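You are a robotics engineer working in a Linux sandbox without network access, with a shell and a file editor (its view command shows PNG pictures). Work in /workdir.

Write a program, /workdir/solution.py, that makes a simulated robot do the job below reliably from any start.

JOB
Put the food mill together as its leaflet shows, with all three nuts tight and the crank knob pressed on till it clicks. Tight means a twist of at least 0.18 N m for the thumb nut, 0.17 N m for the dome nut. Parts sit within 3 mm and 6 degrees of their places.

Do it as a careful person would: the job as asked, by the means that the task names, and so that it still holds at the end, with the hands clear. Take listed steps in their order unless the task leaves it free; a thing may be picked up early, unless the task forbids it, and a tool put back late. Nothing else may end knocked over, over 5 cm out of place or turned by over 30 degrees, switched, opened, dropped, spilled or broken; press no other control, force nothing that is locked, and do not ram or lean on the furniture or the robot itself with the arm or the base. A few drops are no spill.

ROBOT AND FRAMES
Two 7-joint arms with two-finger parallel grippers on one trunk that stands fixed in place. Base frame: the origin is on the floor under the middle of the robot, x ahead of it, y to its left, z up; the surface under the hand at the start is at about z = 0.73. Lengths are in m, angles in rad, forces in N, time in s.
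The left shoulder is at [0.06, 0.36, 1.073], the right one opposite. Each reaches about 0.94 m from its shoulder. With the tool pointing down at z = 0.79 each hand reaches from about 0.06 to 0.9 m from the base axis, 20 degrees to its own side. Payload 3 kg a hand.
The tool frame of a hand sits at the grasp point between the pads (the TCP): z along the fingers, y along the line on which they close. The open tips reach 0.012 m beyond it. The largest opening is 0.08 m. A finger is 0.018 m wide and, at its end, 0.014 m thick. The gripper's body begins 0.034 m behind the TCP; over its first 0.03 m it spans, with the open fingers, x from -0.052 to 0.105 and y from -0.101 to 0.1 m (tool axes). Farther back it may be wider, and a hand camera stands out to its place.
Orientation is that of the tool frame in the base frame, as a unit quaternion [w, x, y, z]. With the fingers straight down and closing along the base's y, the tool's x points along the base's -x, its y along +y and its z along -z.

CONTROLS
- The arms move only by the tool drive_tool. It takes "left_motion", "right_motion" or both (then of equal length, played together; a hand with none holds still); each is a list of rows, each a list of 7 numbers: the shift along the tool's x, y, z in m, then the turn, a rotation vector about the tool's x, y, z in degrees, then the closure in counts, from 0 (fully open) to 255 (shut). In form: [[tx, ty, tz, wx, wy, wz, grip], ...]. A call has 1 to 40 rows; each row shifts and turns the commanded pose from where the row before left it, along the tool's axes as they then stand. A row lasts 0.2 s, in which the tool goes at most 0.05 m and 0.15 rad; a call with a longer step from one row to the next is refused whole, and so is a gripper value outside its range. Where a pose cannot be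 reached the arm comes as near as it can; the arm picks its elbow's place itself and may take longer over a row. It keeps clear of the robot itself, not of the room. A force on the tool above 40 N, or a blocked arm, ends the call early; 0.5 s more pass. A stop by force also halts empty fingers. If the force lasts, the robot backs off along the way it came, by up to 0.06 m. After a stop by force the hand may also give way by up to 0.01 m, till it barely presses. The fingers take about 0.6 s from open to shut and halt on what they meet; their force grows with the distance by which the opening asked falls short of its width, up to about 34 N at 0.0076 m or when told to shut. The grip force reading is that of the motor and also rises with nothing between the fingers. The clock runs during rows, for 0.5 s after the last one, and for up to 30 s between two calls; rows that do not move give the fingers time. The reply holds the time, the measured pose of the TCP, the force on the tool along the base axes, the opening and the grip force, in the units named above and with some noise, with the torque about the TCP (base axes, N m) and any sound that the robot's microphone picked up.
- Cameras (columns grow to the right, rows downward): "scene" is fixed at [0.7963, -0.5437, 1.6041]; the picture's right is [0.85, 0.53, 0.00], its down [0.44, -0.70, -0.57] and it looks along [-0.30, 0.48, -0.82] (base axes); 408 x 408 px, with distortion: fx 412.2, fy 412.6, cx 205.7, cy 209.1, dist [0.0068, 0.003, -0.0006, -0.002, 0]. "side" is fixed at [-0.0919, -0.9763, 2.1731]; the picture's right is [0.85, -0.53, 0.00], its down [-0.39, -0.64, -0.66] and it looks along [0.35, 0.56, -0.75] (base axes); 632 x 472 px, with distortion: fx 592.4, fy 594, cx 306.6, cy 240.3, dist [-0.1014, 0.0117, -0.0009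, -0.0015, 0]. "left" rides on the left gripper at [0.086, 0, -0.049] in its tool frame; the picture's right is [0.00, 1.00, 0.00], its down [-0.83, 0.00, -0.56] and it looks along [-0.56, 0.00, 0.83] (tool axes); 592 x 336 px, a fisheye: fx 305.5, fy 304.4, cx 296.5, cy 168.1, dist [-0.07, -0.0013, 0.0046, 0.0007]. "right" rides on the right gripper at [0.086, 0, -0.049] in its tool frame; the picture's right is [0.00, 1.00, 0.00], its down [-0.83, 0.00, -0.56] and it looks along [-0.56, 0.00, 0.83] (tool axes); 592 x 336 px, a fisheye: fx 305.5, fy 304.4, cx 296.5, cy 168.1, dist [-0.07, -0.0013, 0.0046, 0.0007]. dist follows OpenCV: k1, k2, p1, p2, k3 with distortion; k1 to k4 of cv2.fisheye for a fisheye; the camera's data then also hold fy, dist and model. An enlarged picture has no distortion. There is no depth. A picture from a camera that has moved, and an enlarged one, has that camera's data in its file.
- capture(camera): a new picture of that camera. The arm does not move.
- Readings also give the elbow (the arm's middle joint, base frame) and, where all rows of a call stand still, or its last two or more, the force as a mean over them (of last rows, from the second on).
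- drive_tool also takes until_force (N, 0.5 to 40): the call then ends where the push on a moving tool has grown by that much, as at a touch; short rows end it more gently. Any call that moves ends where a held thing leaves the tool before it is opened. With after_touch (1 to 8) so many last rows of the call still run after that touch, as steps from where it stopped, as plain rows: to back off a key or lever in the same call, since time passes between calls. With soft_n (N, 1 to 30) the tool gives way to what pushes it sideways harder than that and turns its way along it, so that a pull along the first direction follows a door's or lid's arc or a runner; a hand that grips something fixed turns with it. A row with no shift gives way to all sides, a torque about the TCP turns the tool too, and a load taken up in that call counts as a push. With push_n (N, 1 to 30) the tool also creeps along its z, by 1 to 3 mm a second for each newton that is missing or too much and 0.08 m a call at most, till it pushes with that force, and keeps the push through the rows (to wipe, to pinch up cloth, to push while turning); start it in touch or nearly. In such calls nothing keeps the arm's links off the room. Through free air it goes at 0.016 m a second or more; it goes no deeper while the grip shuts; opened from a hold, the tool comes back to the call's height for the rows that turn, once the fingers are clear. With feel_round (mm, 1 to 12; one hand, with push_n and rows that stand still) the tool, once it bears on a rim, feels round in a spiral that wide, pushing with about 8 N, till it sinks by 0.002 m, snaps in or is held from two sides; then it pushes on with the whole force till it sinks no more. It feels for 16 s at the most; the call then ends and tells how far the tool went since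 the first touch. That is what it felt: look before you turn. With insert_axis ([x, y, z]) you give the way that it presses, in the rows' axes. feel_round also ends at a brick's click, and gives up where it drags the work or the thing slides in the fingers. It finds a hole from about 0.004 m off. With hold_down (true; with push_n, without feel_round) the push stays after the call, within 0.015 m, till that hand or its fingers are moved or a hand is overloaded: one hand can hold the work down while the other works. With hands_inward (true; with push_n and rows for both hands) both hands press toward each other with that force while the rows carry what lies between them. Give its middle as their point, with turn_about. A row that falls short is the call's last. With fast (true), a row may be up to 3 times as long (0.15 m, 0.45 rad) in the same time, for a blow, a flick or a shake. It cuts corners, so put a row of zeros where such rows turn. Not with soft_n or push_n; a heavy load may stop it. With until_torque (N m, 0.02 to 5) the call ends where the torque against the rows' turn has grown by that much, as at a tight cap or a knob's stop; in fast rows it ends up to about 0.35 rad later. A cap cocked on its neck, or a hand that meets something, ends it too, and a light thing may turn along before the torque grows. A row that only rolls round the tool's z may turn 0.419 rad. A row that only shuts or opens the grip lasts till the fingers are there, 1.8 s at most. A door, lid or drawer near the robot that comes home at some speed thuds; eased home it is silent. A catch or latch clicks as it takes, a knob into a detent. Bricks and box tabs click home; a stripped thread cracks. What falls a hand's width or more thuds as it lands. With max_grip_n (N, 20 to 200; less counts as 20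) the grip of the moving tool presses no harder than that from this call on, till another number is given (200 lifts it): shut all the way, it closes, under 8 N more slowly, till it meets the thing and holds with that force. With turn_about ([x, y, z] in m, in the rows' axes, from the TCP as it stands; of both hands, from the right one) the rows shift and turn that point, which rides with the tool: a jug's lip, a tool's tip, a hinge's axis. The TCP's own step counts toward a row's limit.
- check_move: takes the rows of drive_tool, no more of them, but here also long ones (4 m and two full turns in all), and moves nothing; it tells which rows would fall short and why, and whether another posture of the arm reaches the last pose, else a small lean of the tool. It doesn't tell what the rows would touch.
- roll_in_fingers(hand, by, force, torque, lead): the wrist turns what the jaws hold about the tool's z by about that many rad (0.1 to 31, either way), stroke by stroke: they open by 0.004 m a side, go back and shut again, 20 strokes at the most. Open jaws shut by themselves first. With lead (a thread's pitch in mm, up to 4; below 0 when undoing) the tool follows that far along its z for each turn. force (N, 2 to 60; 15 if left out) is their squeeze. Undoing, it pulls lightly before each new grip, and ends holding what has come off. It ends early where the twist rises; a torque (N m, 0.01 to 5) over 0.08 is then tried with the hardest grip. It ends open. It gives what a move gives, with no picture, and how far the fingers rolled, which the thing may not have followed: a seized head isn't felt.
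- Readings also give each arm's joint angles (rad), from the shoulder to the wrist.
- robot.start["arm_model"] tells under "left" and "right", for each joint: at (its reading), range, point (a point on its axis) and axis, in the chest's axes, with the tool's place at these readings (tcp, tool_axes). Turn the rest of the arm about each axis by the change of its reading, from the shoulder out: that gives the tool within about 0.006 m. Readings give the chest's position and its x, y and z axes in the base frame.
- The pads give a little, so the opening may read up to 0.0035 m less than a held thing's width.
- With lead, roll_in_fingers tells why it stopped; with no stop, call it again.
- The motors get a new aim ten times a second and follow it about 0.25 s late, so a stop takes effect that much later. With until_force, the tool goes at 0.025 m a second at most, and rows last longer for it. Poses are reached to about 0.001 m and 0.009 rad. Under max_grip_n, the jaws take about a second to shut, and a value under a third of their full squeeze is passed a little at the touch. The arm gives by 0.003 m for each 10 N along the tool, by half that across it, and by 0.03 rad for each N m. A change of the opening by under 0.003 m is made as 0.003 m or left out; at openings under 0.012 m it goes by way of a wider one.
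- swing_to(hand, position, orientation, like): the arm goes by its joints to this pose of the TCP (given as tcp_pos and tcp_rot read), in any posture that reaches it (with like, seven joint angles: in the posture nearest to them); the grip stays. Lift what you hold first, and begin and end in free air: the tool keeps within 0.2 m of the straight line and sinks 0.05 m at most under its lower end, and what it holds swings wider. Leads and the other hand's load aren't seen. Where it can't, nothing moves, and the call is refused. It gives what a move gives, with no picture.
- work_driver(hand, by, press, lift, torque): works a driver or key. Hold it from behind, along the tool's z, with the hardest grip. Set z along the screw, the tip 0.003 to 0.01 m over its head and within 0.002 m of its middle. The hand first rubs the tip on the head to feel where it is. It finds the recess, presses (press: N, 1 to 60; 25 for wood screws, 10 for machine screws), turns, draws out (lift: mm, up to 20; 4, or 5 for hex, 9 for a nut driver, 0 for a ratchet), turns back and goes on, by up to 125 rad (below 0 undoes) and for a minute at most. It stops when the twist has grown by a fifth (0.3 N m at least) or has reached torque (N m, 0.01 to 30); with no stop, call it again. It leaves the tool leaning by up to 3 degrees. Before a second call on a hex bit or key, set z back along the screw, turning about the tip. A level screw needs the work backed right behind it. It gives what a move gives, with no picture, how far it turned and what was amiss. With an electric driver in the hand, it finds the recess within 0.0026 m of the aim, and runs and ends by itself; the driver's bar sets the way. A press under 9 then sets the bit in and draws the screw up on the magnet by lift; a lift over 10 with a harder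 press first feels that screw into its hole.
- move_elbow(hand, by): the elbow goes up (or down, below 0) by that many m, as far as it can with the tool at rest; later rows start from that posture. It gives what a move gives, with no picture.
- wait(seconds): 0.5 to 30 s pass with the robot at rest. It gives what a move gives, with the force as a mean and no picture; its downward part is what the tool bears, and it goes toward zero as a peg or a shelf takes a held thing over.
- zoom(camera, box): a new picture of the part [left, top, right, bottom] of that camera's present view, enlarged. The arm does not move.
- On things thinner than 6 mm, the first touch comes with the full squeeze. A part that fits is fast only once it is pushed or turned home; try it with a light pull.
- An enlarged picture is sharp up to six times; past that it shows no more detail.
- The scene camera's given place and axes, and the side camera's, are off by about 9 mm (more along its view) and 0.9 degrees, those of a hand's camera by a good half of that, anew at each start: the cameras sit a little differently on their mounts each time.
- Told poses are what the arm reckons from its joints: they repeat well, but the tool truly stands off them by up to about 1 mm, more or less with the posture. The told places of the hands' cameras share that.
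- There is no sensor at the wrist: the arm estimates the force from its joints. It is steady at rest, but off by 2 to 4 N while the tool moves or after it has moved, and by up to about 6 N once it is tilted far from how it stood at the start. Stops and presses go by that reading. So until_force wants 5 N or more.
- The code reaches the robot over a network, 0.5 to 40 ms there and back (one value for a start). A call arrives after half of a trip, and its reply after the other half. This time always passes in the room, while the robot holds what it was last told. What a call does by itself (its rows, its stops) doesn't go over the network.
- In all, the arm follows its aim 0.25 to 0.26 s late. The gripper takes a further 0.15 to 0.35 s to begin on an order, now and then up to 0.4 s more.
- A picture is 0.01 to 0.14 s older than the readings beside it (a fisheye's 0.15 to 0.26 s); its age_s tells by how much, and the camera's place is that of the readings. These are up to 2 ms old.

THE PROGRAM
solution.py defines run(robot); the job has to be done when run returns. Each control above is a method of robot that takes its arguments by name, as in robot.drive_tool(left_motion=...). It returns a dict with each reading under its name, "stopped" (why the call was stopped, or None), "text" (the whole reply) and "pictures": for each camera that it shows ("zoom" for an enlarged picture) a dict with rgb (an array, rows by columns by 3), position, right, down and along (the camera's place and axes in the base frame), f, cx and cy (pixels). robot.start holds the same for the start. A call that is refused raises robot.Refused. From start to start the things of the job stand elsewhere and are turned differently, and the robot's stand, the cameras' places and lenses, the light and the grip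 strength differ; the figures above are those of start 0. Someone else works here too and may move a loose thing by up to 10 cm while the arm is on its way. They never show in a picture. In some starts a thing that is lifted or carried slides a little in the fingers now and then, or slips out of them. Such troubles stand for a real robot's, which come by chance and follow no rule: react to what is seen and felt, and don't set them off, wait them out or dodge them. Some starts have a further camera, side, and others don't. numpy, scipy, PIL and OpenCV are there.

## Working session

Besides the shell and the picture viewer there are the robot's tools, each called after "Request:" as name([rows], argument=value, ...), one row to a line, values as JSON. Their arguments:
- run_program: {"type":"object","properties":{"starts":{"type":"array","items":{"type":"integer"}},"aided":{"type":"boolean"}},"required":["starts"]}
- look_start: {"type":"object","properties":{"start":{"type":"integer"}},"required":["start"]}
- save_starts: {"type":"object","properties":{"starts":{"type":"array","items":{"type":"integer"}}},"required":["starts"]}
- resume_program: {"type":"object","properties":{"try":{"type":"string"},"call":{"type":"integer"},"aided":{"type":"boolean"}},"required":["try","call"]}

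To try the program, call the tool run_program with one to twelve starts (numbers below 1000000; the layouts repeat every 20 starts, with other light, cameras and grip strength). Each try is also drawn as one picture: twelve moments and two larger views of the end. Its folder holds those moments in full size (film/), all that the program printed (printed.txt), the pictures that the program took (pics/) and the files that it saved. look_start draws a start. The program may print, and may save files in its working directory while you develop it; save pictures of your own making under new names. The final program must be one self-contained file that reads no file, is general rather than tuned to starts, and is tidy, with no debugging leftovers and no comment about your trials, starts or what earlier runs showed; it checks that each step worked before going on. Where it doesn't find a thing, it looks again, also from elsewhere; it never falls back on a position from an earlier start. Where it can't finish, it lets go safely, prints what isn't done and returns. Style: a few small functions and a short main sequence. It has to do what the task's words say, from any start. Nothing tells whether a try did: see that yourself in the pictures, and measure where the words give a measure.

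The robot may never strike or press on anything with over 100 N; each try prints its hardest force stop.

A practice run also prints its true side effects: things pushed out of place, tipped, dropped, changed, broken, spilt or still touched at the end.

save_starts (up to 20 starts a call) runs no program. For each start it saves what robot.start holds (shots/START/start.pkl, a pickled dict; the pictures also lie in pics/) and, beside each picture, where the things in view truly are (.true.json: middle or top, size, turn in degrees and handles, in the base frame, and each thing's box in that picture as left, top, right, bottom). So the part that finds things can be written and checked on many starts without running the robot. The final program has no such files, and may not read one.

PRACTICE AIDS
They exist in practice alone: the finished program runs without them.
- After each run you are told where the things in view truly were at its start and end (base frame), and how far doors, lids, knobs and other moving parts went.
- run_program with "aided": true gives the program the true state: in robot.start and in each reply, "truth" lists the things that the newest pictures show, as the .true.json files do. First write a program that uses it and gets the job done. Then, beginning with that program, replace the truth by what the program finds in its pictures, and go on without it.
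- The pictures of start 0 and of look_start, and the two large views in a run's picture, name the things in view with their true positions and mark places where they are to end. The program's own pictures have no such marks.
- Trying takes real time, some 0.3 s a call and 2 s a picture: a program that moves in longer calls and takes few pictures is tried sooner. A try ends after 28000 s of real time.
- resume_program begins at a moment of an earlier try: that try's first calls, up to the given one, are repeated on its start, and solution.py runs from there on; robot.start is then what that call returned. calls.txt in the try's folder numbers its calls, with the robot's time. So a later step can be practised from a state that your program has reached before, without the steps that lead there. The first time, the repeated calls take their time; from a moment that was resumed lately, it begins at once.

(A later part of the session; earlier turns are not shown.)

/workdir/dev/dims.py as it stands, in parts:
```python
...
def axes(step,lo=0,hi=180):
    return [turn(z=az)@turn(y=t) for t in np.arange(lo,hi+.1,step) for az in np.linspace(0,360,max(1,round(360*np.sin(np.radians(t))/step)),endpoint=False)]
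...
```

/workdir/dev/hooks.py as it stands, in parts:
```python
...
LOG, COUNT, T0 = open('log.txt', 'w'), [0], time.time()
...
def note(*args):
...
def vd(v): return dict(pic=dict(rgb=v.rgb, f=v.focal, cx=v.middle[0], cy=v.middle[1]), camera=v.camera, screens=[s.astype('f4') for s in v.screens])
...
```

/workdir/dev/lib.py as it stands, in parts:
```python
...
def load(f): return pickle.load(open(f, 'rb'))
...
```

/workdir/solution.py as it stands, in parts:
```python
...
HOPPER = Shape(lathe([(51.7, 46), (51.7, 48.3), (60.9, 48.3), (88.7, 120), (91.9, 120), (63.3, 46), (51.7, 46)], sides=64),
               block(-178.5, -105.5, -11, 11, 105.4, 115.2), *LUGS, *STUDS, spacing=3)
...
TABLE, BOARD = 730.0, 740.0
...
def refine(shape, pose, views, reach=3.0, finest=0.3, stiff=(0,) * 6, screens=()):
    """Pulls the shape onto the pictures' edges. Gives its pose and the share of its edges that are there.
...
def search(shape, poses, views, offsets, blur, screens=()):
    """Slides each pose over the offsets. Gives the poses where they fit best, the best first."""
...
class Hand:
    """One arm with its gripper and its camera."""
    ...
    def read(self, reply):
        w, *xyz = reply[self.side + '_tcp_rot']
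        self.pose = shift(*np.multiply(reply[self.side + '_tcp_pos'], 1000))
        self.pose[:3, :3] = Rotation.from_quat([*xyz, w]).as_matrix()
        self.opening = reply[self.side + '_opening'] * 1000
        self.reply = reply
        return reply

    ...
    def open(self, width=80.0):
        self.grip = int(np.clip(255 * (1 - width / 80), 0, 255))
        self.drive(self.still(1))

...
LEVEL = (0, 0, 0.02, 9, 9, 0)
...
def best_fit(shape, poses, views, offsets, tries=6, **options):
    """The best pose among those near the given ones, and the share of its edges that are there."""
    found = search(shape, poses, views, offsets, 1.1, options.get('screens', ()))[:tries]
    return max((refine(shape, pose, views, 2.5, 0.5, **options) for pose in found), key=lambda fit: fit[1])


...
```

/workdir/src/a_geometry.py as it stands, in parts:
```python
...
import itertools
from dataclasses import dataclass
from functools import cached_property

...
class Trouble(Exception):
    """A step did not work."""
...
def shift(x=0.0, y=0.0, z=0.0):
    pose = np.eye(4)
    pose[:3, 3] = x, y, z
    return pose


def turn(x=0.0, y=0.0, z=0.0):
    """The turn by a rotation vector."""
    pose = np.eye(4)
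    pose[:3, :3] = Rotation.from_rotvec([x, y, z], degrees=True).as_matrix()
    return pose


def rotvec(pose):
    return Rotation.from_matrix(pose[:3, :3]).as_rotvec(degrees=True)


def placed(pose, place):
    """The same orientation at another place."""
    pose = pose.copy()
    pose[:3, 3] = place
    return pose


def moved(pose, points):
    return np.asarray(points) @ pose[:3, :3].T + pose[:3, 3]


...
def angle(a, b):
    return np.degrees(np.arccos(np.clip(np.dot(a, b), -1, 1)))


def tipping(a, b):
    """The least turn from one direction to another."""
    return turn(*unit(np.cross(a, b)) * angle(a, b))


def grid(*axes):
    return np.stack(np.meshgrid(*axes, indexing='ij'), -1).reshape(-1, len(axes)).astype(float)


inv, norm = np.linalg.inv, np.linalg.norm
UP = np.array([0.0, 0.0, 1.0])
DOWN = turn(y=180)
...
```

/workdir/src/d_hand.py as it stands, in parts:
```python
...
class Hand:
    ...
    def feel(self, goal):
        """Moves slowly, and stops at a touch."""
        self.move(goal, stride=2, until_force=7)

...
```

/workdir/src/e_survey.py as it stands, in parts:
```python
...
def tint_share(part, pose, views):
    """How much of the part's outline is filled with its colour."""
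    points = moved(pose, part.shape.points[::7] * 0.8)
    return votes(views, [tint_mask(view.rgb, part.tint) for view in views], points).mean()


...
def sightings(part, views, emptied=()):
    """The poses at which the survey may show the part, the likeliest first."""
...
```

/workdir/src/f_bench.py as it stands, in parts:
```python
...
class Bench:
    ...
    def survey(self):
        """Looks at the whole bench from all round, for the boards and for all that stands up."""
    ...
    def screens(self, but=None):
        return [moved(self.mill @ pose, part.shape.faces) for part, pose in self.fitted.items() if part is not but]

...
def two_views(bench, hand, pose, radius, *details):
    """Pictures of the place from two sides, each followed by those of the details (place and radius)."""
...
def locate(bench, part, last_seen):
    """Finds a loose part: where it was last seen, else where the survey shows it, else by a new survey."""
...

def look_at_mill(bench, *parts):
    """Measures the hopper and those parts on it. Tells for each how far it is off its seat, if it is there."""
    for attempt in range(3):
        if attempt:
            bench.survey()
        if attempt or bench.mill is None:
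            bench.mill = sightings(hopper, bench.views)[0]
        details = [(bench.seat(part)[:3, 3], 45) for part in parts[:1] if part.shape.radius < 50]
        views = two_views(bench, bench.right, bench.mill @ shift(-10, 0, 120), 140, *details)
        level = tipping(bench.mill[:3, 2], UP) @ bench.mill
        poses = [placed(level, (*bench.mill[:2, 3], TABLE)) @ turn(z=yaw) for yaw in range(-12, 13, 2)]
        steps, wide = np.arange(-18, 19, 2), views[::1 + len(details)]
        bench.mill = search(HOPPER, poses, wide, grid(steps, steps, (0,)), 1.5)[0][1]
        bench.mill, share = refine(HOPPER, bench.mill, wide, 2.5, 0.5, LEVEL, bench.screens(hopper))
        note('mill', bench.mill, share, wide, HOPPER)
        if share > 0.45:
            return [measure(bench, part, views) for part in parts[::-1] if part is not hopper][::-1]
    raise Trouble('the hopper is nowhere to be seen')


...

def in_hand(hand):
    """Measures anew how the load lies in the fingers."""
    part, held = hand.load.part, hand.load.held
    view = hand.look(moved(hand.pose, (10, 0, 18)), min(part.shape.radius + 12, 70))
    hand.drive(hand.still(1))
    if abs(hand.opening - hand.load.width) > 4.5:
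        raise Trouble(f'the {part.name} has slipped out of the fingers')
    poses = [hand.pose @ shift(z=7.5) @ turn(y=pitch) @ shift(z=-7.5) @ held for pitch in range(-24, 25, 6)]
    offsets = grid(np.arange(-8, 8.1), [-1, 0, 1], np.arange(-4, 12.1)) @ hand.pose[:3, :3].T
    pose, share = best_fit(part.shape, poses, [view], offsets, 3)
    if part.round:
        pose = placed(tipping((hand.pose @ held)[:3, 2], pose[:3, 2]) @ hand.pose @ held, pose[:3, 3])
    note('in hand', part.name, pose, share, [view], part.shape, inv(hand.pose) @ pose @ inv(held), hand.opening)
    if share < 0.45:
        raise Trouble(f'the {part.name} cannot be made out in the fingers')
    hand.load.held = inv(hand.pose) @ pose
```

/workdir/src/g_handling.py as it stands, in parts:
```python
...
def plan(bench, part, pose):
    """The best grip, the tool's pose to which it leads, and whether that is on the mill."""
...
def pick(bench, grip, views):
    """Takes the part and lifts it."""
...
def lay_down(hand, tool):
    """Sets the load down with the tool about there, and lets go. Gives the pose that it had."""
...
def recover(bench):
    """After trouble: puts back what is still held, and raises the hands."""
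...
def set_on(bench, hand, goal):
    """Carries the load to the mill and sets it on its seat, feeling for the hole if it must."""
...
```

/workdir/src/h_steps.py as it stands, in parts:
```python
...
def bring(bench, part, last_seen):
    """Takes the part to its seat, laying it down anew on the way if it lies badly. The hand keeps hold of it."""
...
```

```bash
cd /workdir && cat src/g_handling.py src/h_steps.py dev/hooks.py dev/sv.py
```

```text
# ---------------------------------------------------------------- choosing a grip

SPARE = 9  # how much wider than a part the fingers open


@dataclass
class Grip:
    """A way to take a part: the tool's pose, and the part's pose in the tool frame."""
    part: Part
    hand: Hand
    tool: np.ndarray
    held: np.ndarray
    width: float
    skew: float
    cost: float


def lowest_tip(tool, opening):
    return moved(tool, grid((-8, 8), (-opening / 2 - 14, opening / 2 + 14), (11.5,)))[:, 2].min()


def grips(hand, part, pose, holds, skews, obstacles):
    """The grips on the part that lie within the hand's reach."""
    floor = moved(pose, part.shape.points)[:, 2].min() + 1
    for (hold, width), skew, cant in itertools.product(holds, skews, (0,) if part.round else (0, -8, 8, -16, 16)):
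        tool = pose @ hold @ turn(y=skew) @ turn(x=cant) @ DOWN @ shift(z=-7.5)
        least = max(0, floor - lowest_tip(tool, width))
        if tool[2, 2] < -0.62 and abs(tool[2, 1]) < 0.3 and hand.stretch(tool) < 712:
            for rise in np.arange(least, 6.5, 3)[:2]:
                raised = shift(z=rise) @ tool
                cost = (2 * rise + abs(cant) + 30 * abs(tool[2, 1]) + angle(-UP, tool[:3, 2]) / 6
                        + hand.awkward(raised) + hand.crowding(raised, width + SPARE, obstacles))
                yield Grip(part, hand, raised, inv(raised) @ pose, width, skew, cost)


def ways_to_fit(bench, hand, part, pose, obstacles):
    """Grips with which the part can go straight onto the mill: cost, grip, and the tool's pose there."""
    seat, mill = bench.seat(part), bench.mill_points(part)
    found = grips(hand, part, pose, part.holds, range(-part.skew, part.skew + 1, 5), obstacles)
    for grip, yaw in itertools.product(found, np.arange(0, 360, 360 / part.fold)):
        goal = seat @ turn(z=yaw) @ inv(grip.held)
        if hand.stretch(goal) < 712:
            clear = shift(z=24 * (part is sieve_disc)) @ goal
            crowding = hand.crowding(clear, grip.width + SPARE, mill) / 2
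            yield grip.cost + abs(grip.skew) / 2 + hand.awkward(goal) + crowding, grip, goal


def ways_to_lay(hand, part, pose, obstacles):
    """Grips with which the part can be laid down anew, as upright as the hand can turn it."""
    skews = range(-150, 151, 6) if part.round else range(-30, 31, 10)
    for grip in grips(hand, part, pose, [*part.holds, *part.spare_holds], skews, obstacles):
        pitch = np.clip(grip.skew, -26, 44)
        yield grip.cost + 40 + abs(pitch) / 6 + max(0, abs(grip.skew - pitch) - 6) * 1.5, grip, None


def free_spot(bench, grip):
    """The tool's pose that lays the part on a free stretch of board, handy for the right hand."""
    hand, radius, pitch = grip.hand, grip.part.shape.radius + 16, np.clip(grip.skew, -26, 44)
    spots = bench.boards[(bench.boards[:, :2] % 20 < 4).all(1)]
    bare = cKDTree(bench.boards).query_ball_point(spots, radius, return_length=True) * 16 / (np.pi * radius ** 2)
    near = cKDTree(bench.things[:, :2]).query_ball_point(spots[:, :2], radius, return_length=True)
    costs = 200 * (0.97 - bare).clip(0) + near + [bench.right.awkward(placed(DOWN, spot)) * 3 for spot in spots]
    costs += norm(spots[:, :2] - (450, 50), axis=1) / 30
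    level = turn(z=rotvec(grip.held @ DOWN)[2] * 0)
    options = []
    for index in np.argsort(costs)[:8]:
        obstacles = bench.obstacles(spots[index], grip.part, grip.tool @ grip.held)
        for yaw in range(0, 360, 30):
            tool = tool_pose(spots[index], yaw, pitch)
            part = moved(tool @ grip.held, grip.part.shape.points)
            tool = shift(*spots[index][:2] - part[:, :2].mean(0),
                         BOARD - min(part[:, 2].min(), lowest_tip(tool, grip.width))) @ tool
            again = tool_pose(tool[:3, 3] + 4 * UP, yaw, np.clip(pitch - grip.skew, -26, 44))
            options.append((costs[index] + sum(hand.awkward(pose) + hand.crowding(shift(z=3) @ pose, grip.width + SPARE, obstacles)
                                               for pose in (tool, again)), tool))
    for cost, tool in sorted(options, key=lambda option: option[0])[:10]:
        if hand.reaches(grip.tool, tool):
            note('spot', cost, tool)
            return tool
    return None


def plan(bench, part, pose):
    """The best grip, the tool's pose to which it leads, and whether that is on the mill."""
    obstacles, options = bench.obstacles(pose[:3, 3], part, pose), []
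    for hand in bench.hands:
        ways = list(ways_to_lay(hand, part, pose, obstacles)) if part is not paddle_rotor else []
        if hand is bench.right or part.skew:
            ways += ways_to_fit(bench, hand, part, pose, obstacles)
        options += [(cost + 5 * (hand is bench.left), grip, goal) for cost, grip, goal in ways]
    failed = []
    for cost, grip, goal in sorted(options, key=lambda option: option[0]):
        if len(failed) > 12 or cost > 400:
            break
        if any(other.hand is grip.hand and norm(rotvec(inv(other.tool) @ grip.tool)) < 10 for other in failed):
            continue
        hand = bench.use(grip.hand)
        if goal is not None and hand.reaches(grip.tool, goal):
            note('plan fit', hand.side, cost, grip.cost, grip.skew, hand.yaw_and_lean(grip.tool), hand.yaw_and_lean(goal), len(failed))
            return grip, goal, True
        if goal is None and hand.reaches(grip.tool) and (spot := free_spot(bench, grip)) is not None:
            note('plan lay', hand.side, cost, grip.cost, grip.skew, grip.width, hand.yaw_and_lean(grip.tool), hand.yaw_and_lean(spot), len(failed))
            return grip, spot, False
        failed.append(grip)
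    raise Trouble(f'there is no way to take the {part.name}')


# ---------------------------------------------------------------- handling

def pick(bench, grip, views):
    """Takes the part and lifts it."""
    part, hand, pose = grip.part, grip.hand, grip.tool @ grip.held
    hand.open(grip.width + SPARE)
    hand.travel(grip.tool @ shift(z=-45))
    view = hand.look(pose[:3, 3], min(part.shape.radius + 8, 70))
    now, _ = refine(part.shape, pose, [*views, view], 2, 0.4)
    seen, share = refine(part.shape, now, [view], 1.5, 0.5)
    note('pregrasp', part.name, now, share, [view], part.shape, now[:3, 3] - pose[:3, 3], seen[:3, 3] - now[:3, 3])
    if share < 0.45:
        raise Trouble(f'the {part.name} has been moved')
    tool = shift(*now[:3, 3] - pose[:3, 3]) @ grip.tool
    hand.move(tool @ shift(z=-22), stride=12, until_force=8)
    hand.feel(tool)
    note('at grasp', inv(tool) @ hand.pose)
    if apart(hand.pose, tool) > 4:
        raise Trouble(f'the fingers met something on the way to the {part.name}')
    hand.load = replace(grip, tool=hand.pose, held=inv(hand.pose) @ placed(pose, now[:3, 3]))
    hand.open(0)
    bench.forget(part, pose)
    hand.move(shift(z=30) @ hand.pose, stride=8)
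    in_hand(hand)


def release(hand):
    """Opens the fingers and draws them back."""
    hand.open(hand.opening + SPARE + 2)
    hand.load = None
    hand.move(hand.pose @ shift(z=-25), stride=10)
    hand.move(shift(z=40) @ hand.pose)


def lay_down(hand, tool):
    """Sets the load down with the tool about there, and lets go. Gives the pose that it had."""
    hand.travel(shift(z=25) @ tool)
    hand.feel(shift(z=-4) @ tool)
    pose = hand.pose @ hand.load.held
    note('laid', pose, hand.pose[:3, 3] - tool[:3, 3])
    release(hand)
    return pose


def recover(bench):
    """After trouble: puts back what is still held, and raises the hands."""
    for hand in bench.hands[::-1]:
        with suppress(Trouble):
            if hand.load and hand.opening > 2:
                lay_down(hand, hand.load.tool)
        if hand.opening < 2 or not hand.load:
            hand.load = None
            if hand.pose[2, 3] < TRAVEL:
                hand.move(hand.pose @ shift(z=-35), stride=8)
                hand.move(shift(z=max(0, TRAVEL - hand.pose[2, 3])) @ hand.pose)


def hover(bench, hand, way):
    """Carries the load to just over its seat, turned by way, and makes sure that the mill is still there."""
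    part = hand.load.part
    for _ in range(3):
        seat = bench.seat(part) @ way
        hand.travel(seat @ shift(z=part.entry + (60 if part is paddle_rotor else 20)) @ inv(hand.load.held))
        in_hand(hand)
        view = hand.look(moved(bench.mill, (0, 0, 60)), 1000)
        mill, share = refine(HOPPER, bench.mill, [view], 2, 0.6, LEVEL, bench.screens(hopper))
        note('hover', mill, share, [view], HOPPER, inv(bench.mill) @ mill)
        if share > 0.35 and apart(mill, bench.mill) < 3:
            return seat
        look_at_mill(bench, part.host)
    raise Trouble('the hopper does not stay in its place')


def lower_disc(bench, hand, seat):
    """Lowers the disc into the bowl as far as the rim lets the hand go."""
    goal, rim = seat @ inv(hand.load.held), bench.mill_points()
    goal = next(shift(z=rise) @ goal for rise in range(90) if gaps(shift(z=rise) @ goal, 30, rim).min(initial=9) > 2.5)
    hand.move(shift(z=12) @ goal, stride=10)
    hand.feel(goal)
    note('disc let go', inv(seat) @ hand.pose @ hand.load.held)


def set_on(bench, hand, goal):
    """Carries the load to the mill and sets it on its seat, feeling for the hole if it must."""
    part = hand.load.part
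    way = placed(inv(bench.seat(part)) @ goal @ hand.load.first, (0, 0, 0))
    for _ in range(3):
        seat = hover(bench, hand, way)
        if part is sieve_disc:
            return lower_disc(bench, hand, seat)
        hand.move(seat @ shift(z=part.entry + 3) @ inv(hand.load.held), stride=10, until_force=8)
        hand.feel(seat @ shift(z=-3) @ inv(hand.load.held))
        note('down', inv(seat) @ hand.pose @ hand.load.held)
        if (inv(seat) @ hand.pose @ hand.load.held)[2, 3] > part.proud:
            hand.push(-seat[:3, 2], 10, feel_round=4)
            note('felt', inv(seat) @ hand.pose @ hand.load.held)
        in_hand(hand)
        off = inv(seat) @ hand.pose @ hand.load.held
        note('off', off)
        if off[2, 3] < part.proud + 2 and norm(off[:2, 3]) < 4.5 and angle(UP, off[:3, 2]) < 9:
            return
        hand.move(seat @ shift(z=part.entry + 20) @ inv(seat) @ hand.pose, stride=8)
    raise Trouble(f'the {part.name} does not go onto its seat')


# ---------------------------------------------------------------- fastening

def reach_round(bench, part, yaw):
    """Puts the right hand's open fingers round a part that is on its seat. Gives the tool's pose."""
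    hand = bench.right
    hold, width = part.holds[0]
    tool = tool_pose(moved(bench.seat(part) @ hold, (0, 0, 9)), yaw)
    hand.open(width + 12)
    hand.load = None
    if apart(hand.pose, tool) > 15:
        bench.use(hand).travel(shift(z=45) @ tool)
        hand.feel(placed(tool, tool[:3, 3]))
    hand.move(tool, stride=4)
    return tool


def screw_down(hand, tool, stroke):
    """Turns a nut till it is tight, in strokes that each begin with the tool like that."""
    turned = 0
    while turned < 75:
        hand.move(placed(tool, (*hand.pose[:2, 3], tool[2, 3])))
        turned += hand.roll(stroke, 0.21)
        note('rolled', turned, hand.pose[:3, 3] - tool[:3, 3], hand.stopped)
        if hand.stopped and 'twist' in hand.stopped:
            hand.move(placed(tool, (*hand.pose[:2, 3], tool[2, 3])))
            note('last', hand.roll(0.9, 0.3), hand.stopped)
            return True
        if hand.stopped:
            break
    return False


def tighten_thumb_nut(bench, part):
    hand = bench.right
    tight = screw_down(hand, reach_round(bench, part, hand.bearing(bench.seat(part)) + 100), 15)
    hand.move(shift(z=60) @ hand.pose, stride=15)
    return tight


def tighten_dome_nut(bench, part):
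    """The rotor turns with this nut, so the left fingertips stand in the crank's way."""
    right, left, axis = bench.right, bench.left, placed(np.eye(4), bench.mill[:3, 3])
    stops = {way: axis @ turn(z=way) @ tool_pose((-74, 0, 150), 0, -55)
             for way in left.bearing(axis) + np.array([0, -12, 12, -25, 25, -40])}
    way = min(stops, key=lambda way: left.crowding(stops[way], 0, bench.mill_points()) + abs(way - left.bearing(axis)) / 9)
    tool = reach_round(bench, part, way + 208)
    left.open(0)
    left.travel(stops[way] @ shift(z=-110))
    left.move(stops[way], stride=5, until_force=9)
    tight = apart(left.pose, stops[way]) < 5 and screw_down(right, tool, 1)
    left.move(left.pose @ shift(z=-110), stride=12)
    left.park()
    if tight:
        back = (rotvec(bench.mill)[2] - way - 19) % 360 - 180
        middle = right.bearing(axis) + 60
        right.move(tool_pose(right.pose[:3, 3], middle - back / 2))
        right.open(0)
        right.move(tool_pose(right.pose[:3, 3], middle + back / 2))
        right.open(40)
    right.move(shift(z=60) @ right.pose, stride=15)
    return tight


def press_knob(bench, part):
    hand = bench.right
    if not hand.load:
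        reach_round(bench, part, hand.bearing(bench.seat(part)))
        hand.open(0)
    for force in (12, 18, 24, 30, 30):
        if 'snap' in hand.heard or 'click' in hand.heard:
            break
        hand.push(-bench.seat(part)[:3, 2], force)
        note('pressed', force, hand.pose, hand.heard)
    hand.move(shift(z=1.5) @ hand.pose)
    release(hand)
    return 'snap' in hand.heard or 'click' in hand.heard


def let_go(bench, part):
    release(next(hand for hand in bench.hands if hand.load))
    return True


# ---------------------------------------------------------------- the job

def bring(bench, part, last_seen):
    """Takes the part to its seat, laying it down anew on the way if it lies badly. The hand keeps hold of it."""
    for _ in range(5):
        pose, views = locate(bench, part, last_seen.get(part))
        last_seen[part] = pose
        grip, goal, onto_mill = plan(bench, part, pose)
        pick(bench, grip, views)
        grip.hand.heard, grip.hand.load.first = '', grip.held
        if onto_mill:
            return set_on(bench, grip.hand, goal)
        last_seen[part] = lay_down(grip.hand, goal)
    raise Trouble(f'the {part.name} does not come to lie so that it can be fitted')


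def fit(bench, part, fasten, following):
    """Does one step of the leaflet, and tries again until the pictures show the part on its seat."""
    last_seen, started = {}, False
    for attempt in range(7):
        try:
            if not started:
                bring(bench, part, last_seen)
                last_seen[part] = bench.seat(part)
            started = fasten is not let_go
            fast = fasten(bench, part)
            off = look_at_mill(bench, part, part.host)[0]
            if fast and off is not None and norm(off) < 3:
                bench.fitted[part] = inv(bench.mill) @ bench.seat(part)
                return
            started = started and off is not None and norm(off[:2]) < 3
            print(f'The {part.name} is not yet right.')
        except (Trouble, bench.right.robot.Refused) as trouble:
            print(f'Trouble: {trouble}.')
            note('TROUBLE', trouble)
            recover(bench)
    raise Trouble(f'the {part.name} could not be fitted')


STEPS = [(sieve_disc, let_go), (paddle_rotor, let_go), (cross_bar, let_go), (bearing_bush, let_go),
         *[(nut, tighten_thumb_nut) for nut in thumb_nuts],
         (crank_arm, let_go), (dome_nut, tighten_dome_nut), (crank_knob, press_knob)]


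def run(robot):
    bench = Bench(robot)
    try:
        for hand in bench.hands:
            hand.calibrate()
        bench.survey()
        look_at_mill(bench)
        for part, fasten in STEPS:
            fit(bench, part, fasten)
        print('The food mill is assembled.')
    except (Trouble, robot.Refused) as trouble:
        print(f'Giving up: {trouble}. Not fitted:', ', '.join(part.name for part, _ in STEPS if part not in bench.fitted))
        recover(bench)
    for hand in bench.hands:
        with suppress(Trouble):
            hand.park()
import pickle, time
np.set_printoptions(precision=2, suppress=True, linewidth=200)
LOG, COUNT, T0 = open('log.txt', 'w'), [0], time.time()
def fmt(a):
    if isinstance(a, np.ndarray) and a.shape == (4, 4): return f'{a[:3, 3]}/{rotvec(a).round(1)}'
    if isinstance(a, (float, np.floating)): return f'{a:.2f}'
    return str(a)
def note(*args):
    args = list(args); tag = ''
    for i, a in enumerate(args):
        if isinstance(a, list) and a and isinstance(a[0], View):
            pose, shape = args[i - 2], args[i + 1]; COUNT[0] += 1; tag = f' #{COUNT[0]}'; ims = []
            for v in a:
                im = v.rgb.copy()
                for u in v.pixels(v.edges(shape, pose)[0]): cv2.circle(im, tuple((u * 16).astype(int)), 18, (0, 255, 0), -1, cv2.LINE_AA, 4)
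                ims.append(im)
            cv2.imwrite(f'n{COUNT[0]:03d}.jpg', np.hstack(ims)[..., ::-1])
            pickle.dump(dict(args=[x for x in args if isinstance(x, (str, np.ndarray, float))], views=[vd(v) for v in a]), open(f'n{COUNT[0]:03d}.pkl', 'wb'))
            del args[i:i + 2]; break
    LOG.write(' '.join(map(fmt, args)) + tag + '\n'); LOG.flush()
def vd(v): return dict(pic=dict(rgb=v.rgb, f=v.focal, cx=v.middle[0], cy=v.middle[1]), camera=v.camera, screens=[s.astype('f4') for s in v.screens])
def say(hand, what):
    r = hand.reply; note(what, 't', r['time_s'], hand.pose[:3, 3], 'F', r[hand.side + '_force'], 'T', r[hand.side + '_ft_torque'], 'op', hand.opening, r['stopped'], '|', r['text'].split('time_s')[0][:600].replace('\n', ' '), {k: v for k, v in r.items() if not (k.startswith(('left', 'right', 'chest')) or k in ('text', 'pictures', 'truth', 'stopped', 'time_s'))})
def truths(reply):
    T = {}
    for t in reply['truth']:
        if 'centre' in t: T[t['name'] + '2' * (t['name'] in T)] = t
    return T
from lib import *
def surveys():
    out={}
    for s in (0,1,3,4,6,7,8,9,10,11,13,15,16,19): out[f'g{s}']=sorted(glob.glob(f'/workdir/runs/00[67]_start{s}/D.pkl'))[-1]
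    for f in sorted(glob.glob('/workdir/runs/*/ring*.pkl')): out['r'+f.split('/')[-2].replace('_start','_')+f.split('ring')[-1][:-4]]=f
    return out
def get(k):
    D=load(surveys()[k]); V=[mkview(v) for v in D['views']] if 'views' in D else [mkview(D[f's{h}{k}']) for h in 'rl' for k in range(4)]
    return V,truth(D)
```

```bash
cd /workdir && python - <<'EOF'
import re
def sub(f, a, b, n=1):
    s=open(f).read(); assert s.count(a)>=1, (f,a); s=s.replace(a,b) if n==0 else s.replace(a,b,n); open(f,'w').write(s)
sub('src/a_geometry.py','from dataclasses import dataclass\n','from contextlib import suppress\nfrom dataclasses import dataclass, replace\n')
s=open('src/e_survey.py').read()
s=re.sub(r'def tint_share.*?\n\n\n','',s,flags=re.S,count=1); open('src/e_survey.py','w').write(s)
s=open('src/f_bench.py').read()
a=s.index('def look_at_mill'); b=s.index('def in_hand')
s=s[:a]+'''def look_at_mill(bench, part):
    """Measures the hopper and the part's host anew. Gives the pictures, which show the part's seat closely."""
    for attempt in range(3):
        if attempt:
            bench.survey()
        if attempt or bench.mill is None:
            bench.mill = sightings(hopper, bench.views)[0]
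        details = [(bench.seat(part)[:3, 3], 50)] * (part.shape.radius < 50)
        views = two_views(bench, bench.right, bench.mill @ shift(-10, 0, 120), 140, *details)
        level = tipping(bench.mill[:3, 2], UP) @ bench.mill
        poses = [placed(level, (*bench.mill[:2, 3], TABLE)) @ turn(z=yaw) for yaw in range(-12, 13, 2)]
        steps, wide = np.arange(-18, 19, 2), views[::1 + len(details)]
        bench.mill = search(HOPPER, poses, wide, grid(steps, steps, (0,)), 1.5)[0][1]
        bench.mill, share = refine(HOPPER, bench.mill, wide, 2.5, 0.5, LEVEL, bench.screens(hopper))
        note('mill', bench.mill, share, wide, HOPPER)
        if share > 0.45:
            if part.host is not hopper and (host := measure(bench, part.host, views)) is not None:
                bench.fitted[part.host] = inv(bench.mill) @ host
            return views
    raise Trouble('the hopper is nowhere to be seen')


def measure(bench, part, views):
    """The pose of a part on the mill, or None if it isn't there."""
    seat = bench.seat(part)
    yaws = [0] if part.round else np.arange(-180, 180, 4 * part.fold) / part.fold
    poses = [seat @ inv(part.seat) @ turn(z=yaw) @ part.seat for yaw in yaws]
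    offsets = grid(np.arange(-3, 4, 1.5), np.arange(-3, 4, 1.5), np.arange(-4.5, part.proud + 7, 1.5))
    pose, share = best_fit(part.shape, poses, views, offsets, 3, screens=bench.screens(part))
    if part.round:
        pose = placed(tipping(seat[:3, 2], pose[:3, 2]) @ seat, pose[:3, 3])
    note('measure', part.name, pose, share, views, part.shape, off_seat(bench, part, pose), inv(seat) @ pose)
    return pose if share > 0.45 and angle(seat[:3, 2], pose[:3, 2]) < 12 else None


def off_seat(bench, part, pose):
    """How far the part at that pose is from its seat where it meets its host, in the seat's axes."""
    joint = np.array([-part.seat[0, 3] * (part is crank_arm), 0, 0])
    return moved(inv(bench.seat(part)) @ pose, joint) - joint


'''+s[b:]
open('src/f_bench.py','w').write(s)
sub('src/g_handling.py',"    level = turn(z=rotvec(grip.held @ DOWN)[2] * 0)\n","")
sub('src/g_handling.py',"look_at_mill(bench, part.host)","look_at_mill(bench, part)")
sub('src/g_handling.py','''def set_on(bench, hand, goal):
    """Carries the load to the mill and sets it on its seat, feeling for the hole if it must."""
    part = hand.load.part
    way = placed(inv(bench.seat(part)) @ goal @ hand.load.first, (0, 0, 0))
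''','''def set_on(bench, hand, way):
    """Carries the load to the mill and sets it on its seat, turned by way. Feels for the hole if it must."""
    part = hand.load.part
''')
sub('src/g_handling.py',"        off = inv(seat) @ hand.pose @ hand.load.held\n        note('off', off)\n        if off[2, 3] < part.proud + 2 and norm(off[:2, 3]) < 4.5 and angle(UP, off[:3, 2]) < 9:",
"        pose = hand.pose @ hand.load.held\n        off = off_seat(bench, part, pose)\n        note('off', off, inv(seat) @ pose)\n        if off[2] < part.proud + 2 and norm(off[:2]) < 4.5 and angle(seat[:3, 2], pose[:3, 2]) < 9:")
sub('src/h_steps.py',"        hand.feel(placed(tool, tool[:3, 3]))\n","        hand.feel(tool)\n")
s=open('src/h_steps.py').read()
a=s.index('def bring'); b=s.index('STEPS =')
s=s[:a]+'''def bring(bench, part, last_seen):
    """Takes the part to its seat, laying it down anew on the way if it lies badly. The hand keeps hold of it."""
    for _ in range(5):
        pose, views = locate(bench, part, last_seen.get(part))
        last_seen[part] = pose
        grip, goal, onto_mill = plan(bench, part, pose)
        pick(bench, grip, views)
        grip.hand.heard = ''
        if onto_mill:
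            return set_on(bench, grip.hand, inv(bench.seat(part)) @ goal @ grip.held)
        last_seen[part] = lay_down(grip.hand, goal)
    raise Trouble(f'the {part.name} does not come to lie so that it can be fitted')


def fit(bench, part, fasten):
    """Does one step of the leaflet, and tries again until the pictures show the part on its seat."""
    last_seen, started = {}, False
    for attempt in range(7):
        try:
            if not started:
                if bench.mill is None or part.host in (paddle_rotor, crank_arm):
                    look_at_mill(bench, part)
                bring(bench, part, last_seen)
                last_seen[part] = bench.seat(part)
            started = fasten is not let_go
            fast = fasten(bench, part)
            pose = measure(bench, part, look_at_mill(bench, part))
            off = np.full(3, np.inf) if pose is None else off_seat(bench, part, pose)
            if fast and norm(off) < 3:
                bench.fitted[part] = inv(bench.mill) @ pose
                return
            started = started and norm(off[:2]) < 3
            print(f'The {part.name} is not yet right.')
        except (Trouble, bench.right.robot.Refused) as trouble:
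            print(f'Trouble: {trouble}.')
            note('TROUBLE', trouble)
            recover(bench)
    raise Trouble(f'the {part.name} could not be fitted')


'''+s[b:]
s=s.replace("        look_at_mill(bench)\n","")
open('src/h_steps.py','w').write(s)
open('dev/hooks.py','a').write('''def dump(name, views):
    COUNT[0] += 1; pickle.dump(dict(views=[vd(v) for v in views]), open(f'{name}{COUNT[0]:03d}.pkl', 'wb')); note('dump', name, COUNT[0])
_read = Hand.read
def _logged_read(self, reply):
    NOW[0] = reply['time_s']; self.reply = reply
    if reply.get('heard'): note('HEARD', reply['heard'])
    return _read(self, reply)
Hand.read = _logged_read
''')
sub('dev/hooks.py',"LOG, COUNT, T0 = open('log.txt', 'w'), [0], time.time()","LOG, COUNT, T0, NOW = open('log.txt', 'w'), [0], time.time(), [0]")
sub('dev/hooks.py',"LOG.write(' '.join","LOG.write(f'[{NOW[0]:.0f}] ' + ' '.join")
EOF
cat > build.sh <<'EOF'
#!/bin/bash
cd /workdir && cat src/*.py dev/hooks.py > solution.py && python -m pyflakes solution.py 2>/dev/null; python -c "
import ast;ast.parse(open('/workdir/solution.py').read())"
EOF
chmod +x build.sh; ./build.sh; python -m pyflakes --version; cat dev/lib.py
```

```text
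import pickle, sys, time, glob, os
for f in sorted(glob.glob('/workdir/src/*.py')): exec(open(f).read())
np.set_printoptions(precision=2, suppress=True, linewidth=200)
def load(f): return pickle.load(open(f, 'rb'))
def data(s): return load(sorted(glob.glob(f'/workdir/runs/00[6-8]_start{s}/D.pkl'))[-1])
def mkview(d): return View(d['pic'], d['camera'], d['screens'])
def truth(D):
    T = {}
    for t in D['truth']:
        if 'centre' in t: T[t['name'] + '2' * (t['name'] in T)] = t
    return T
def tile(ims, out, cols=4, size=450):
    ims = [cv2.resize(i, None, fx=size / max(i.shape[:2]), fy=size / max(i.shape[:2]), interpolation=cv2.INTER_AREA if size < max(i.shape[:2]) else cv2.INTER_CUBIC) for i in ims]
    h, w = max(i.shape[0] for i in ims), max(i.shape[1] for i in ims)
    M = np.zeros(((len(ims) + cols - 1) // cols * h, cols * w, 3), np.uint8)
    for k, i in enumerate(ims): M[k // cols * h:k // cols * h + i.shape[0], k % cols * w:k % cols * w + i.shape[1]] = i
    cv2.imwrite('/workdir/v/' + out, M[..., ::-1])
def draw(view, items, crop=None, up=1, text='', screens=()):
    im = cv2.resize(view.rgb, None, fx=up, fy=up, interpolation=cv2.INTER_CUBIC); allp = []
    for shape, pose in items:
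        P = view.edges(shape, pose, screens)[0]; px = (view.pixels(P) + .5) * up - .5; allp.append(px)
        for u in px: cv2.circle(im, tuple((u * 16).astype(int)), 16, (0, 255, 0), -1, cv2.LINE_AA, 4)
    if crop and len(np.concatenate(allp)):
        a = np.concatenate(allp); c = (a.min(0) + a.max(0)) / 2; h = (a.max(0) - a.min(0)).max() / 2 * crop
        im = cv2.getRectSubPix(im, (int(2 * h), int(2 * h)), tuple(map(float, c)))
    if text: cv2.putText(im, text, (3, int(im.shape[0] / 18)), 0, im.shape[0] / 550, (255, 255, 0), max(1, im.shape[0] // 300))
    return im
python3.13: No module named pyflakes
```

Request:
run_program(starts=[16,2])

```text
start 16: the program crashed; ended at 54 s after 28 calls; force stops 0; side effects: none; picture: runs/016_start16/film.png
truly, at the start (base frame, m): mill hopper middle [0.617, -0.28, 0.799], turned -91.0 degrees; sieve disc middle [0.675, 0.075, 0.757], turned 90.0 degrees; paddle rotor middle [0.675, -0.075, 0.797], turned -90.0 degrees; cross bar middle [0.575, 0.0, 0.751], turned -90.0 degrees; bearing bush middle [0.511, -0.097, 0.747], turned 50.0 degrees; crank arm middle [0.507, 0.142, 0.76], turned -111.0 degrees; thumb nut middle [0.426, 0.019, 0.747], turned -165.0 degrees; thumb nut middle [0.394, -0.063, 0.737], turned 76.0 degrees; dome nut middle [0.394, 0.116, 0.738], turned -53.0 degrees; crank knob middle [0.51, -0.045, 0.761], turned 90.0 degrees; shaker beaker middle [0.63, 0.22, 0.796], turned -90.0 degrees; sealing ring middle [0.527, 0.225, 0.75], turned 90.0 degrees; shaker lid middle [0.527, 0.318, 0.766], turned 90.0 degrees; mixing wheel middle [0.442, 0.225, 0.754], turned 90.0 degrees; drying board middle [0.487, 0.27, 0.739], turned -90.0 degrees; mill parts board middle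 [0.58, 0.0, 0.744], turned -90.0 degrees
truly, at the end (base frame, m): mill hopper middle [0.617, -0.28, 0.799], turned -91.0 degrees; sieve disc middle [0.675, 0.075, 0.757], turned 90.0 degrees; paddle rotor middle [0.675, -0.075, 0.797], turned -90.0 degrees; cross bar middle [0.575, 0.0, 0.751], turned -90.0 degrees; bearing bush middle [0.511, -0.097, 0.747], turned 50.0 degrees; crank arm middle [0.507, 0.142, 0.76], turned -111.0 degrees; thumb nut middle [0.426, 0.019, 0.747], turned -165.0 degrees; thumb nut middle [0.394, -0.063, 0.737], turned 76.0 degrees; dome nut middle [0.394, 0.116, 0.738], turned -53.0 degrees; crank knob middle [0.51, -0.045, 0.761], turned 90.0 degrees; goat cheese round middle [0.417, 0.523, 0.748], turned 90.0 degrees; goat cheese round middle [0.417, 0.589, 0.748], turned 90.0 degrees; goat cheese round middle [0.417, 0.655, 0.748], turned 90.0 degrees; lamb patty middle [0.517, 0.557, 0.747], turned 90.0 degrees; spout cap middle [0.442, 0.31, 0.748], turned 90.0 degrees; mill parts board middle [0.58, 0.0, 0.744], turned -90.0 degrees
Traceback (most recent call last):
  File "solution.py", line 1222, in run
    fit(bench, part, fasten)
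    ~~~^^^^^^^^^^^^^^^^^^^^^
  File "solution.py", line 1191, in fit
    look_at_mill(bench, part)
    ~~~~~~~~~~~~^^^^^^^^^^^^^
  File "solution.py", line 822, in look_at_mill
    details = [(bench.seat(part)[:3, 3], 50)] * (part.shape.radius < 50)
              ~~~~~~~~~~~~~~~~~~~~~~~~~~~~~~~~^~~~~~~~~~~~~~~~~~~~~~~~~~
TypeError: can't multiply sequence by non-int of type 'numpy.bool'

start 2: the program crashed; ended at 56 s after 28 calls; force stops 0; side effects: none; picture: runs/016_start2/film.png
truly, at the start (base frame, m): mill hopper middle [0.561, -0.188, 0.799], turned -89.0 degrees; sieve disc middle [0.675, 0.175, 0.757], turned 90.0 degrees; paddle rotor middle [0.675, 0.025, 0.797], turned -90.0 degrees; cross bar middle [0.575, 0.1, 0.751], turned -90.0 degrees; bearing bush middle [0.517, -0.025, 0.747], turned -149.0 degrees; crank arm middle [0.507, 0.194, 0.763], turned -70.0 degrees; thumb nut middle [0.405, 0.22, 0.74], turned -83.0 degrees; thumb nut middle [0.426, 0.112, 0.747], turned -106.0 degrees; dome nut middle [0.434, 0.012, 0.748], turned 4.0 degrees; crank knob middle [0.51, 0.055, 0.761], turned 90.0 degrees; shaker beaker middle [0.63, 0.32, 0.796], turned -90.0 degrees; sealing ring middle [0.527, 0.325, 0.75], turned 90.0 degrees; mixing wheel middle [0.442, 0.325, 0.754], turned 90.0 degrees; mill parts board middle [0.58, 0.1, 0.744], turned -90.0 degrees; shaker lid middle [0.527, 0.418, 0.766], turned 90.0 degrees; drying board middle [0.487, 0.37, 0.739], turned -90.0 degrees
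truly, at the end (base frame, m): mill hopper middle [0.561, -0.188, 0.799], turned -89.0 degrees; sieve disc middle [0.675, 0.175, 0.757], turned 90.0 degrees; paddle rotor middle [0.675, 0.025, 0.797], turned -90.0 degrees; cross bar middle [0.575, 0.1, 0.751], turned -90.0 degrees; bearing bush middle [0.517, -0.025, 0.747], turned -149.0 degrees; crank arm middle [0.507, 0.194, 0.763], turned -70.0 degrees; thumb nut middle [0.405, 0.22, 0.74], turned -83.0 degrees; thumb nut middle [0.426, 0.112, 0.747], turned -106.0 degrees; dome nut middle [0.434, 0.012, 0.748], turned 4.0 degrees; crank knob middle [0.51, 0.055, 0.761], turned 90.0 degrees; spout cap middle [0.442, 0.41, 0.748], turned 90.0 degrees; goat cheese round middle [0.417, 0.623, 0.748], turned 90.0 degrees; shaker lid middle [0.527, 0.418, 0.766], turned 90.0 degrees; mixing wheel middle [0.442, 0.325, 0.754], turned 90.0 degrees; goat cheese round middle [0.417, 0.689, 0.748], turned 90.0 degrees; drying board middle [0.487, 0.37, 0.739], turned -90.0 degrees
Traceback (most recent call last):
  File "solution.py", line 1222, in run
    fit(bench, part, fasten)
    ~~~^^^^^^^^^^^^^^^^^^^^^
  File "solution.py", line 1191, in fit
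    look_at_mill(bench, part)
    ~~~~~~~~~~~~^^^^^^^^^^^^^
  File "solution.py", line 822, in look_at_mill
    details = [(bench.seat(part)[:3, 3], 50)] * (part.shape.radius < 50)
              ~~~~~~~~~~~~~~~~~~~~~~~~~~~~~~~~^~~~~~~~~~~~~~~~~~~~~~~~~~
TypeError: can't multiply sequence by non-int of type 'numpy.bool'
```

```bash
cd /workdir && sed -i 's/details = \[(bench.seat(part)\[:3, 3\], 50)\] \* (part.shape.radius < 50)/details = [(bench.seat(part)[:3, 3], 50)] if part.shape.radius < 50 else []/' src/f_bench.py && ./build.sh && cat runs/016_start16/log.txt
```

```text
[54] dump ring 1
[54] sightings hopper [(np.float64(0.84), 653, -280, 733), (np.float64(0.31), 193, -287, 717), (np.float64(0.29), 673, 70, 722)]
```

Request:
run_program(starts=[16])

```text
start 16: the program ran to its end; ended at 877 s after 366 calls; force stops 0; side effects: none; picture: runs/017_start16/film.png
truly, at the start (base frame, m): mill hopper middle [0.617, -0.28, 0.799], turned -91.0 degrees; sieve disc middle [0.675, 0.075, 0.757], turned 90.0 degrees; paddle rotor middle [0.675, -0.075, 0.797], turned -90.0 degrees; cross bar middle [0.575, 0.0, 0.751], turned -90.0 degrees; bearing bush middle [0.511, -0.097, 0.747], turned 50.0 degrees; crank arm middle [0.507, 0.142, 0.76], turned -111.0 degrees; thumb nut middle [0.426, 0.019, 0.747], turned -165.0 degrees; thumb nut middle [0.394, -0.063, 0.737], turned 76.0 degrees; dome nut middle [0.394, 0.116, 0.738], turned -53.0 degrees; crank knob middle [0.51, -0.045, 0.761], turned 90.0 degrees; shaker beaker middle [0.63, 0.22, 0.796], turned -90.0 degrees; sealing ring middle [0.527, 0.225, 0.75], turned 90.0 degrees; shaker lid middle [0.527, 0.318, 0.766], turned 90.0 degrees; mixing wheel middle [0.442, 0.225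, 0.754], turned 90.0 degrees; drying board middle [0.487, 0.27, 0.739], turned -90.0 degrees; mill parts board middle [0.58, 0.0, 0.744], turned -90.0 degrees
truly, at the end (base frame, m): mill hopper middle [0.617, -0.28, 0.799], turned -91.0 degrees; sieve disc middle [0.654, -0.281, 0.787], turned 153.0 degrees; paddle rotor middle [0.675, -0.075, 0.797], turned -90.0 degrees; cross bar middle [0.575, 0.0, 0.751], turned -90.0 degrees; bearing bush middle [0.511, -0.097, 0.747], turned 50.0 degrees; crank arm middle [0.507, 0.142, 0.76], turned -111.0 degrees; thumb nut middle [0.426, 0.019, 0.747], turned -165.0 degrees; thumb nut middle [0.394, -0.063, 0.737], turned 76.0 degrees; dome nut middle [0.394, 0.116, 0.738], turned -53.0 degrees; crank knob middle [0.51, -0.045, 0.761], turned 90.0 degrees; goat cheese round middle [0.417, 0.523, 0.748], turned 90.0 degrees; goat cheese round middle [0.417, 0.589, 0.748], turned 90.0 degrees; goat cheese round middle [0.417, 0.655, 0.748], turned 90.0 degrees; lamb patty middle [0.517, 0.557, 0.747], turned 90.0 degrees; tea towel middle [0.538, -0.579, 0.759], its own corners [[0.688, -0.533, 0.737], [0.55, -0.557, 0.737], [0.418, -0.653, 0.748], [0.509, -0.592, 0.788]], 19% lying open; spout cap middle [0.442, 0.31, 0.748], turned 90.0 degrees
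The sieve disc is not yet right.
Trouble: the sieve disc is nowhere to be seen.
Trouble: the sieve disc is nowhere to be seen.
Trouble: the sieve disc is nowhere to be seen.
Trouble: the sieve disc is nowhere to be seen.
Trouble: the sieve disc is nowhere to be seen.
Trouble: the sieve disc is nowhere to be seen.
Giving up: the sieve disc could not be fitted. Not fitted: sieve disc, paddle rotor, cross bar, bearing bush, thumb nut, thumb nut, crank arm, dome nut, crank knob
```

```bash
cd /workdir && head -30 runs/017_start16/log.txt | cut -c1-260
```

```text
[54] dump ring 1
[54] sightings hopper [(np.float64(0.84), 653, -280, 732), (np.float64(0.33), 201, -293, 722), (np.float64(0.32), 678, 74, 713)]
[85] mill [ 654.63 -281.08  730.59]/[ 0.  -0.  -0.9] 0.82 #2
[85] sightings sieve disc [(np.float64(0.94), 675, 74, 753), (np.float64(0.32), 657, -281, 771), (np.float64(0.19), 419, 16, 736)]
[106] inspect sieve disc [676.59  75.07 752.4 ]/[ -0.    0.  146.3] 0.81 tilt 0.01 #3
[106] plan fit right 39.65 39.37 0 (np.float64(-33.74572649413585), array([-0.01, -0.01,  0.  ])) (np.float64(29.0652825128127), array([ 0., -0.,  0.])) 0
[126] pregrasp sieve disc [676.69  75.34 751.75]/[  0.1  -0.5 145.8] 0.88 [ 0.1   0.27 -0.65] [-0.97  0.11 -0.73] #4
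[131] at grasp [-0.45 -0.12 -0.25]/[-0.1  0.2  0.2]
[135] in hand sieve disc [676.15  75.51 780.5 ]/[ -0.5   0.2 146.3] 0.91 [ 1.12 -0.21  0.85]/[ 0.  -0.4 -0. ] 17.50 #5
[141] in hand sieve disc [ 654.4  -281.06  872.85]/[  -0.2   -0.7 -151.1] 0.90 [ 0.18  0.21 -0.23]/[0.2 0.1 0. ] 17.50 #6
[141] hover [ 653.74 -280.63  729.98]/[-0.  -0.  -0.9] 0.80 [-0.91  0.43 -0.61]/[-0. -0.  0.] #7
[146] disc let go [ 0.02 -0.17 16.35]/[-0.4  0.3 -0.1]
[157] mill [ 654.21 -281.18  730.55]/[ 0. -0. -1.] 0.68 #8
[157] measure sieve disc [ 654.49 -281.77  785.55]/[-1.6 -0.5 -1. ] 0.80 [ 0.29 -0.59  3.99] [ 0.29 -0.59  3.99]/[-1.6 -0.5 -0. ] #9
[166] inspect sieve disc [ 655.72 -282.1   783.14]/[  0.2   0.5 -31.2] 0.65 tilt 0.55 #10
[222] dump ring 11
[222] sightings sieve disc [(np.float64(0.2), 421, 17, 731), (np.float64(0.18), 755, 74, 734), (np.float64(0.16), 755, 19, 767)]
[246] inspect sieve disc [426.38  18.32 736.3 ]/[  11.1    6.  -123.2] 0.18 tilt 10.30 #12
[262] inspect sieve disc [759.96  90.75 731.53]/[   7.7    4.6 -117.8] 0.17 tilt 7.48 #13
[270] inspect sieve disc [764.51  39.23 751.18]/[ -7.4   4.7 115.1] 0.16 tilt 7.39 #14
[270] TROUBLE the sieve disc is nowhere to be seen
[283] inspect sieve disc [ 655.17 -282.11  783.23]/[   0.4    0.1 -150.7] 0.65 tilt 0.33 #15
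[338] dump ring 16
[338] sightings sieve disc [(np.float64(0.22), 419, 17, 738), (np.float64(0.09), 754, 13, 772), (np.float64(0.06), 422, 42, 723)]
[362] inspect sieve disc [428.06   6.83 728.63]/[ -9.4   4.6 127.5] 0.17 tilt 8.47 #17
[377] inspect sieve disc [758.59   8.15 784.7 ]/[-0.2  8.9  2.1] 0.13 tilt 8.94 #18
[392] inspect sieve disc [423.54  45.57 711.25]/[  0.2   1.3 -17.2] 0.14 tilt 1.29 #19
[392] TROUBLE the sieve disc is nowhere to be seen
[400] inspect sieve disc [ 655.2  -282.    783.26]/[   0.4    0.  -179.5] 0.65 tilt 0.28 #20
[455] dump ring 21
```

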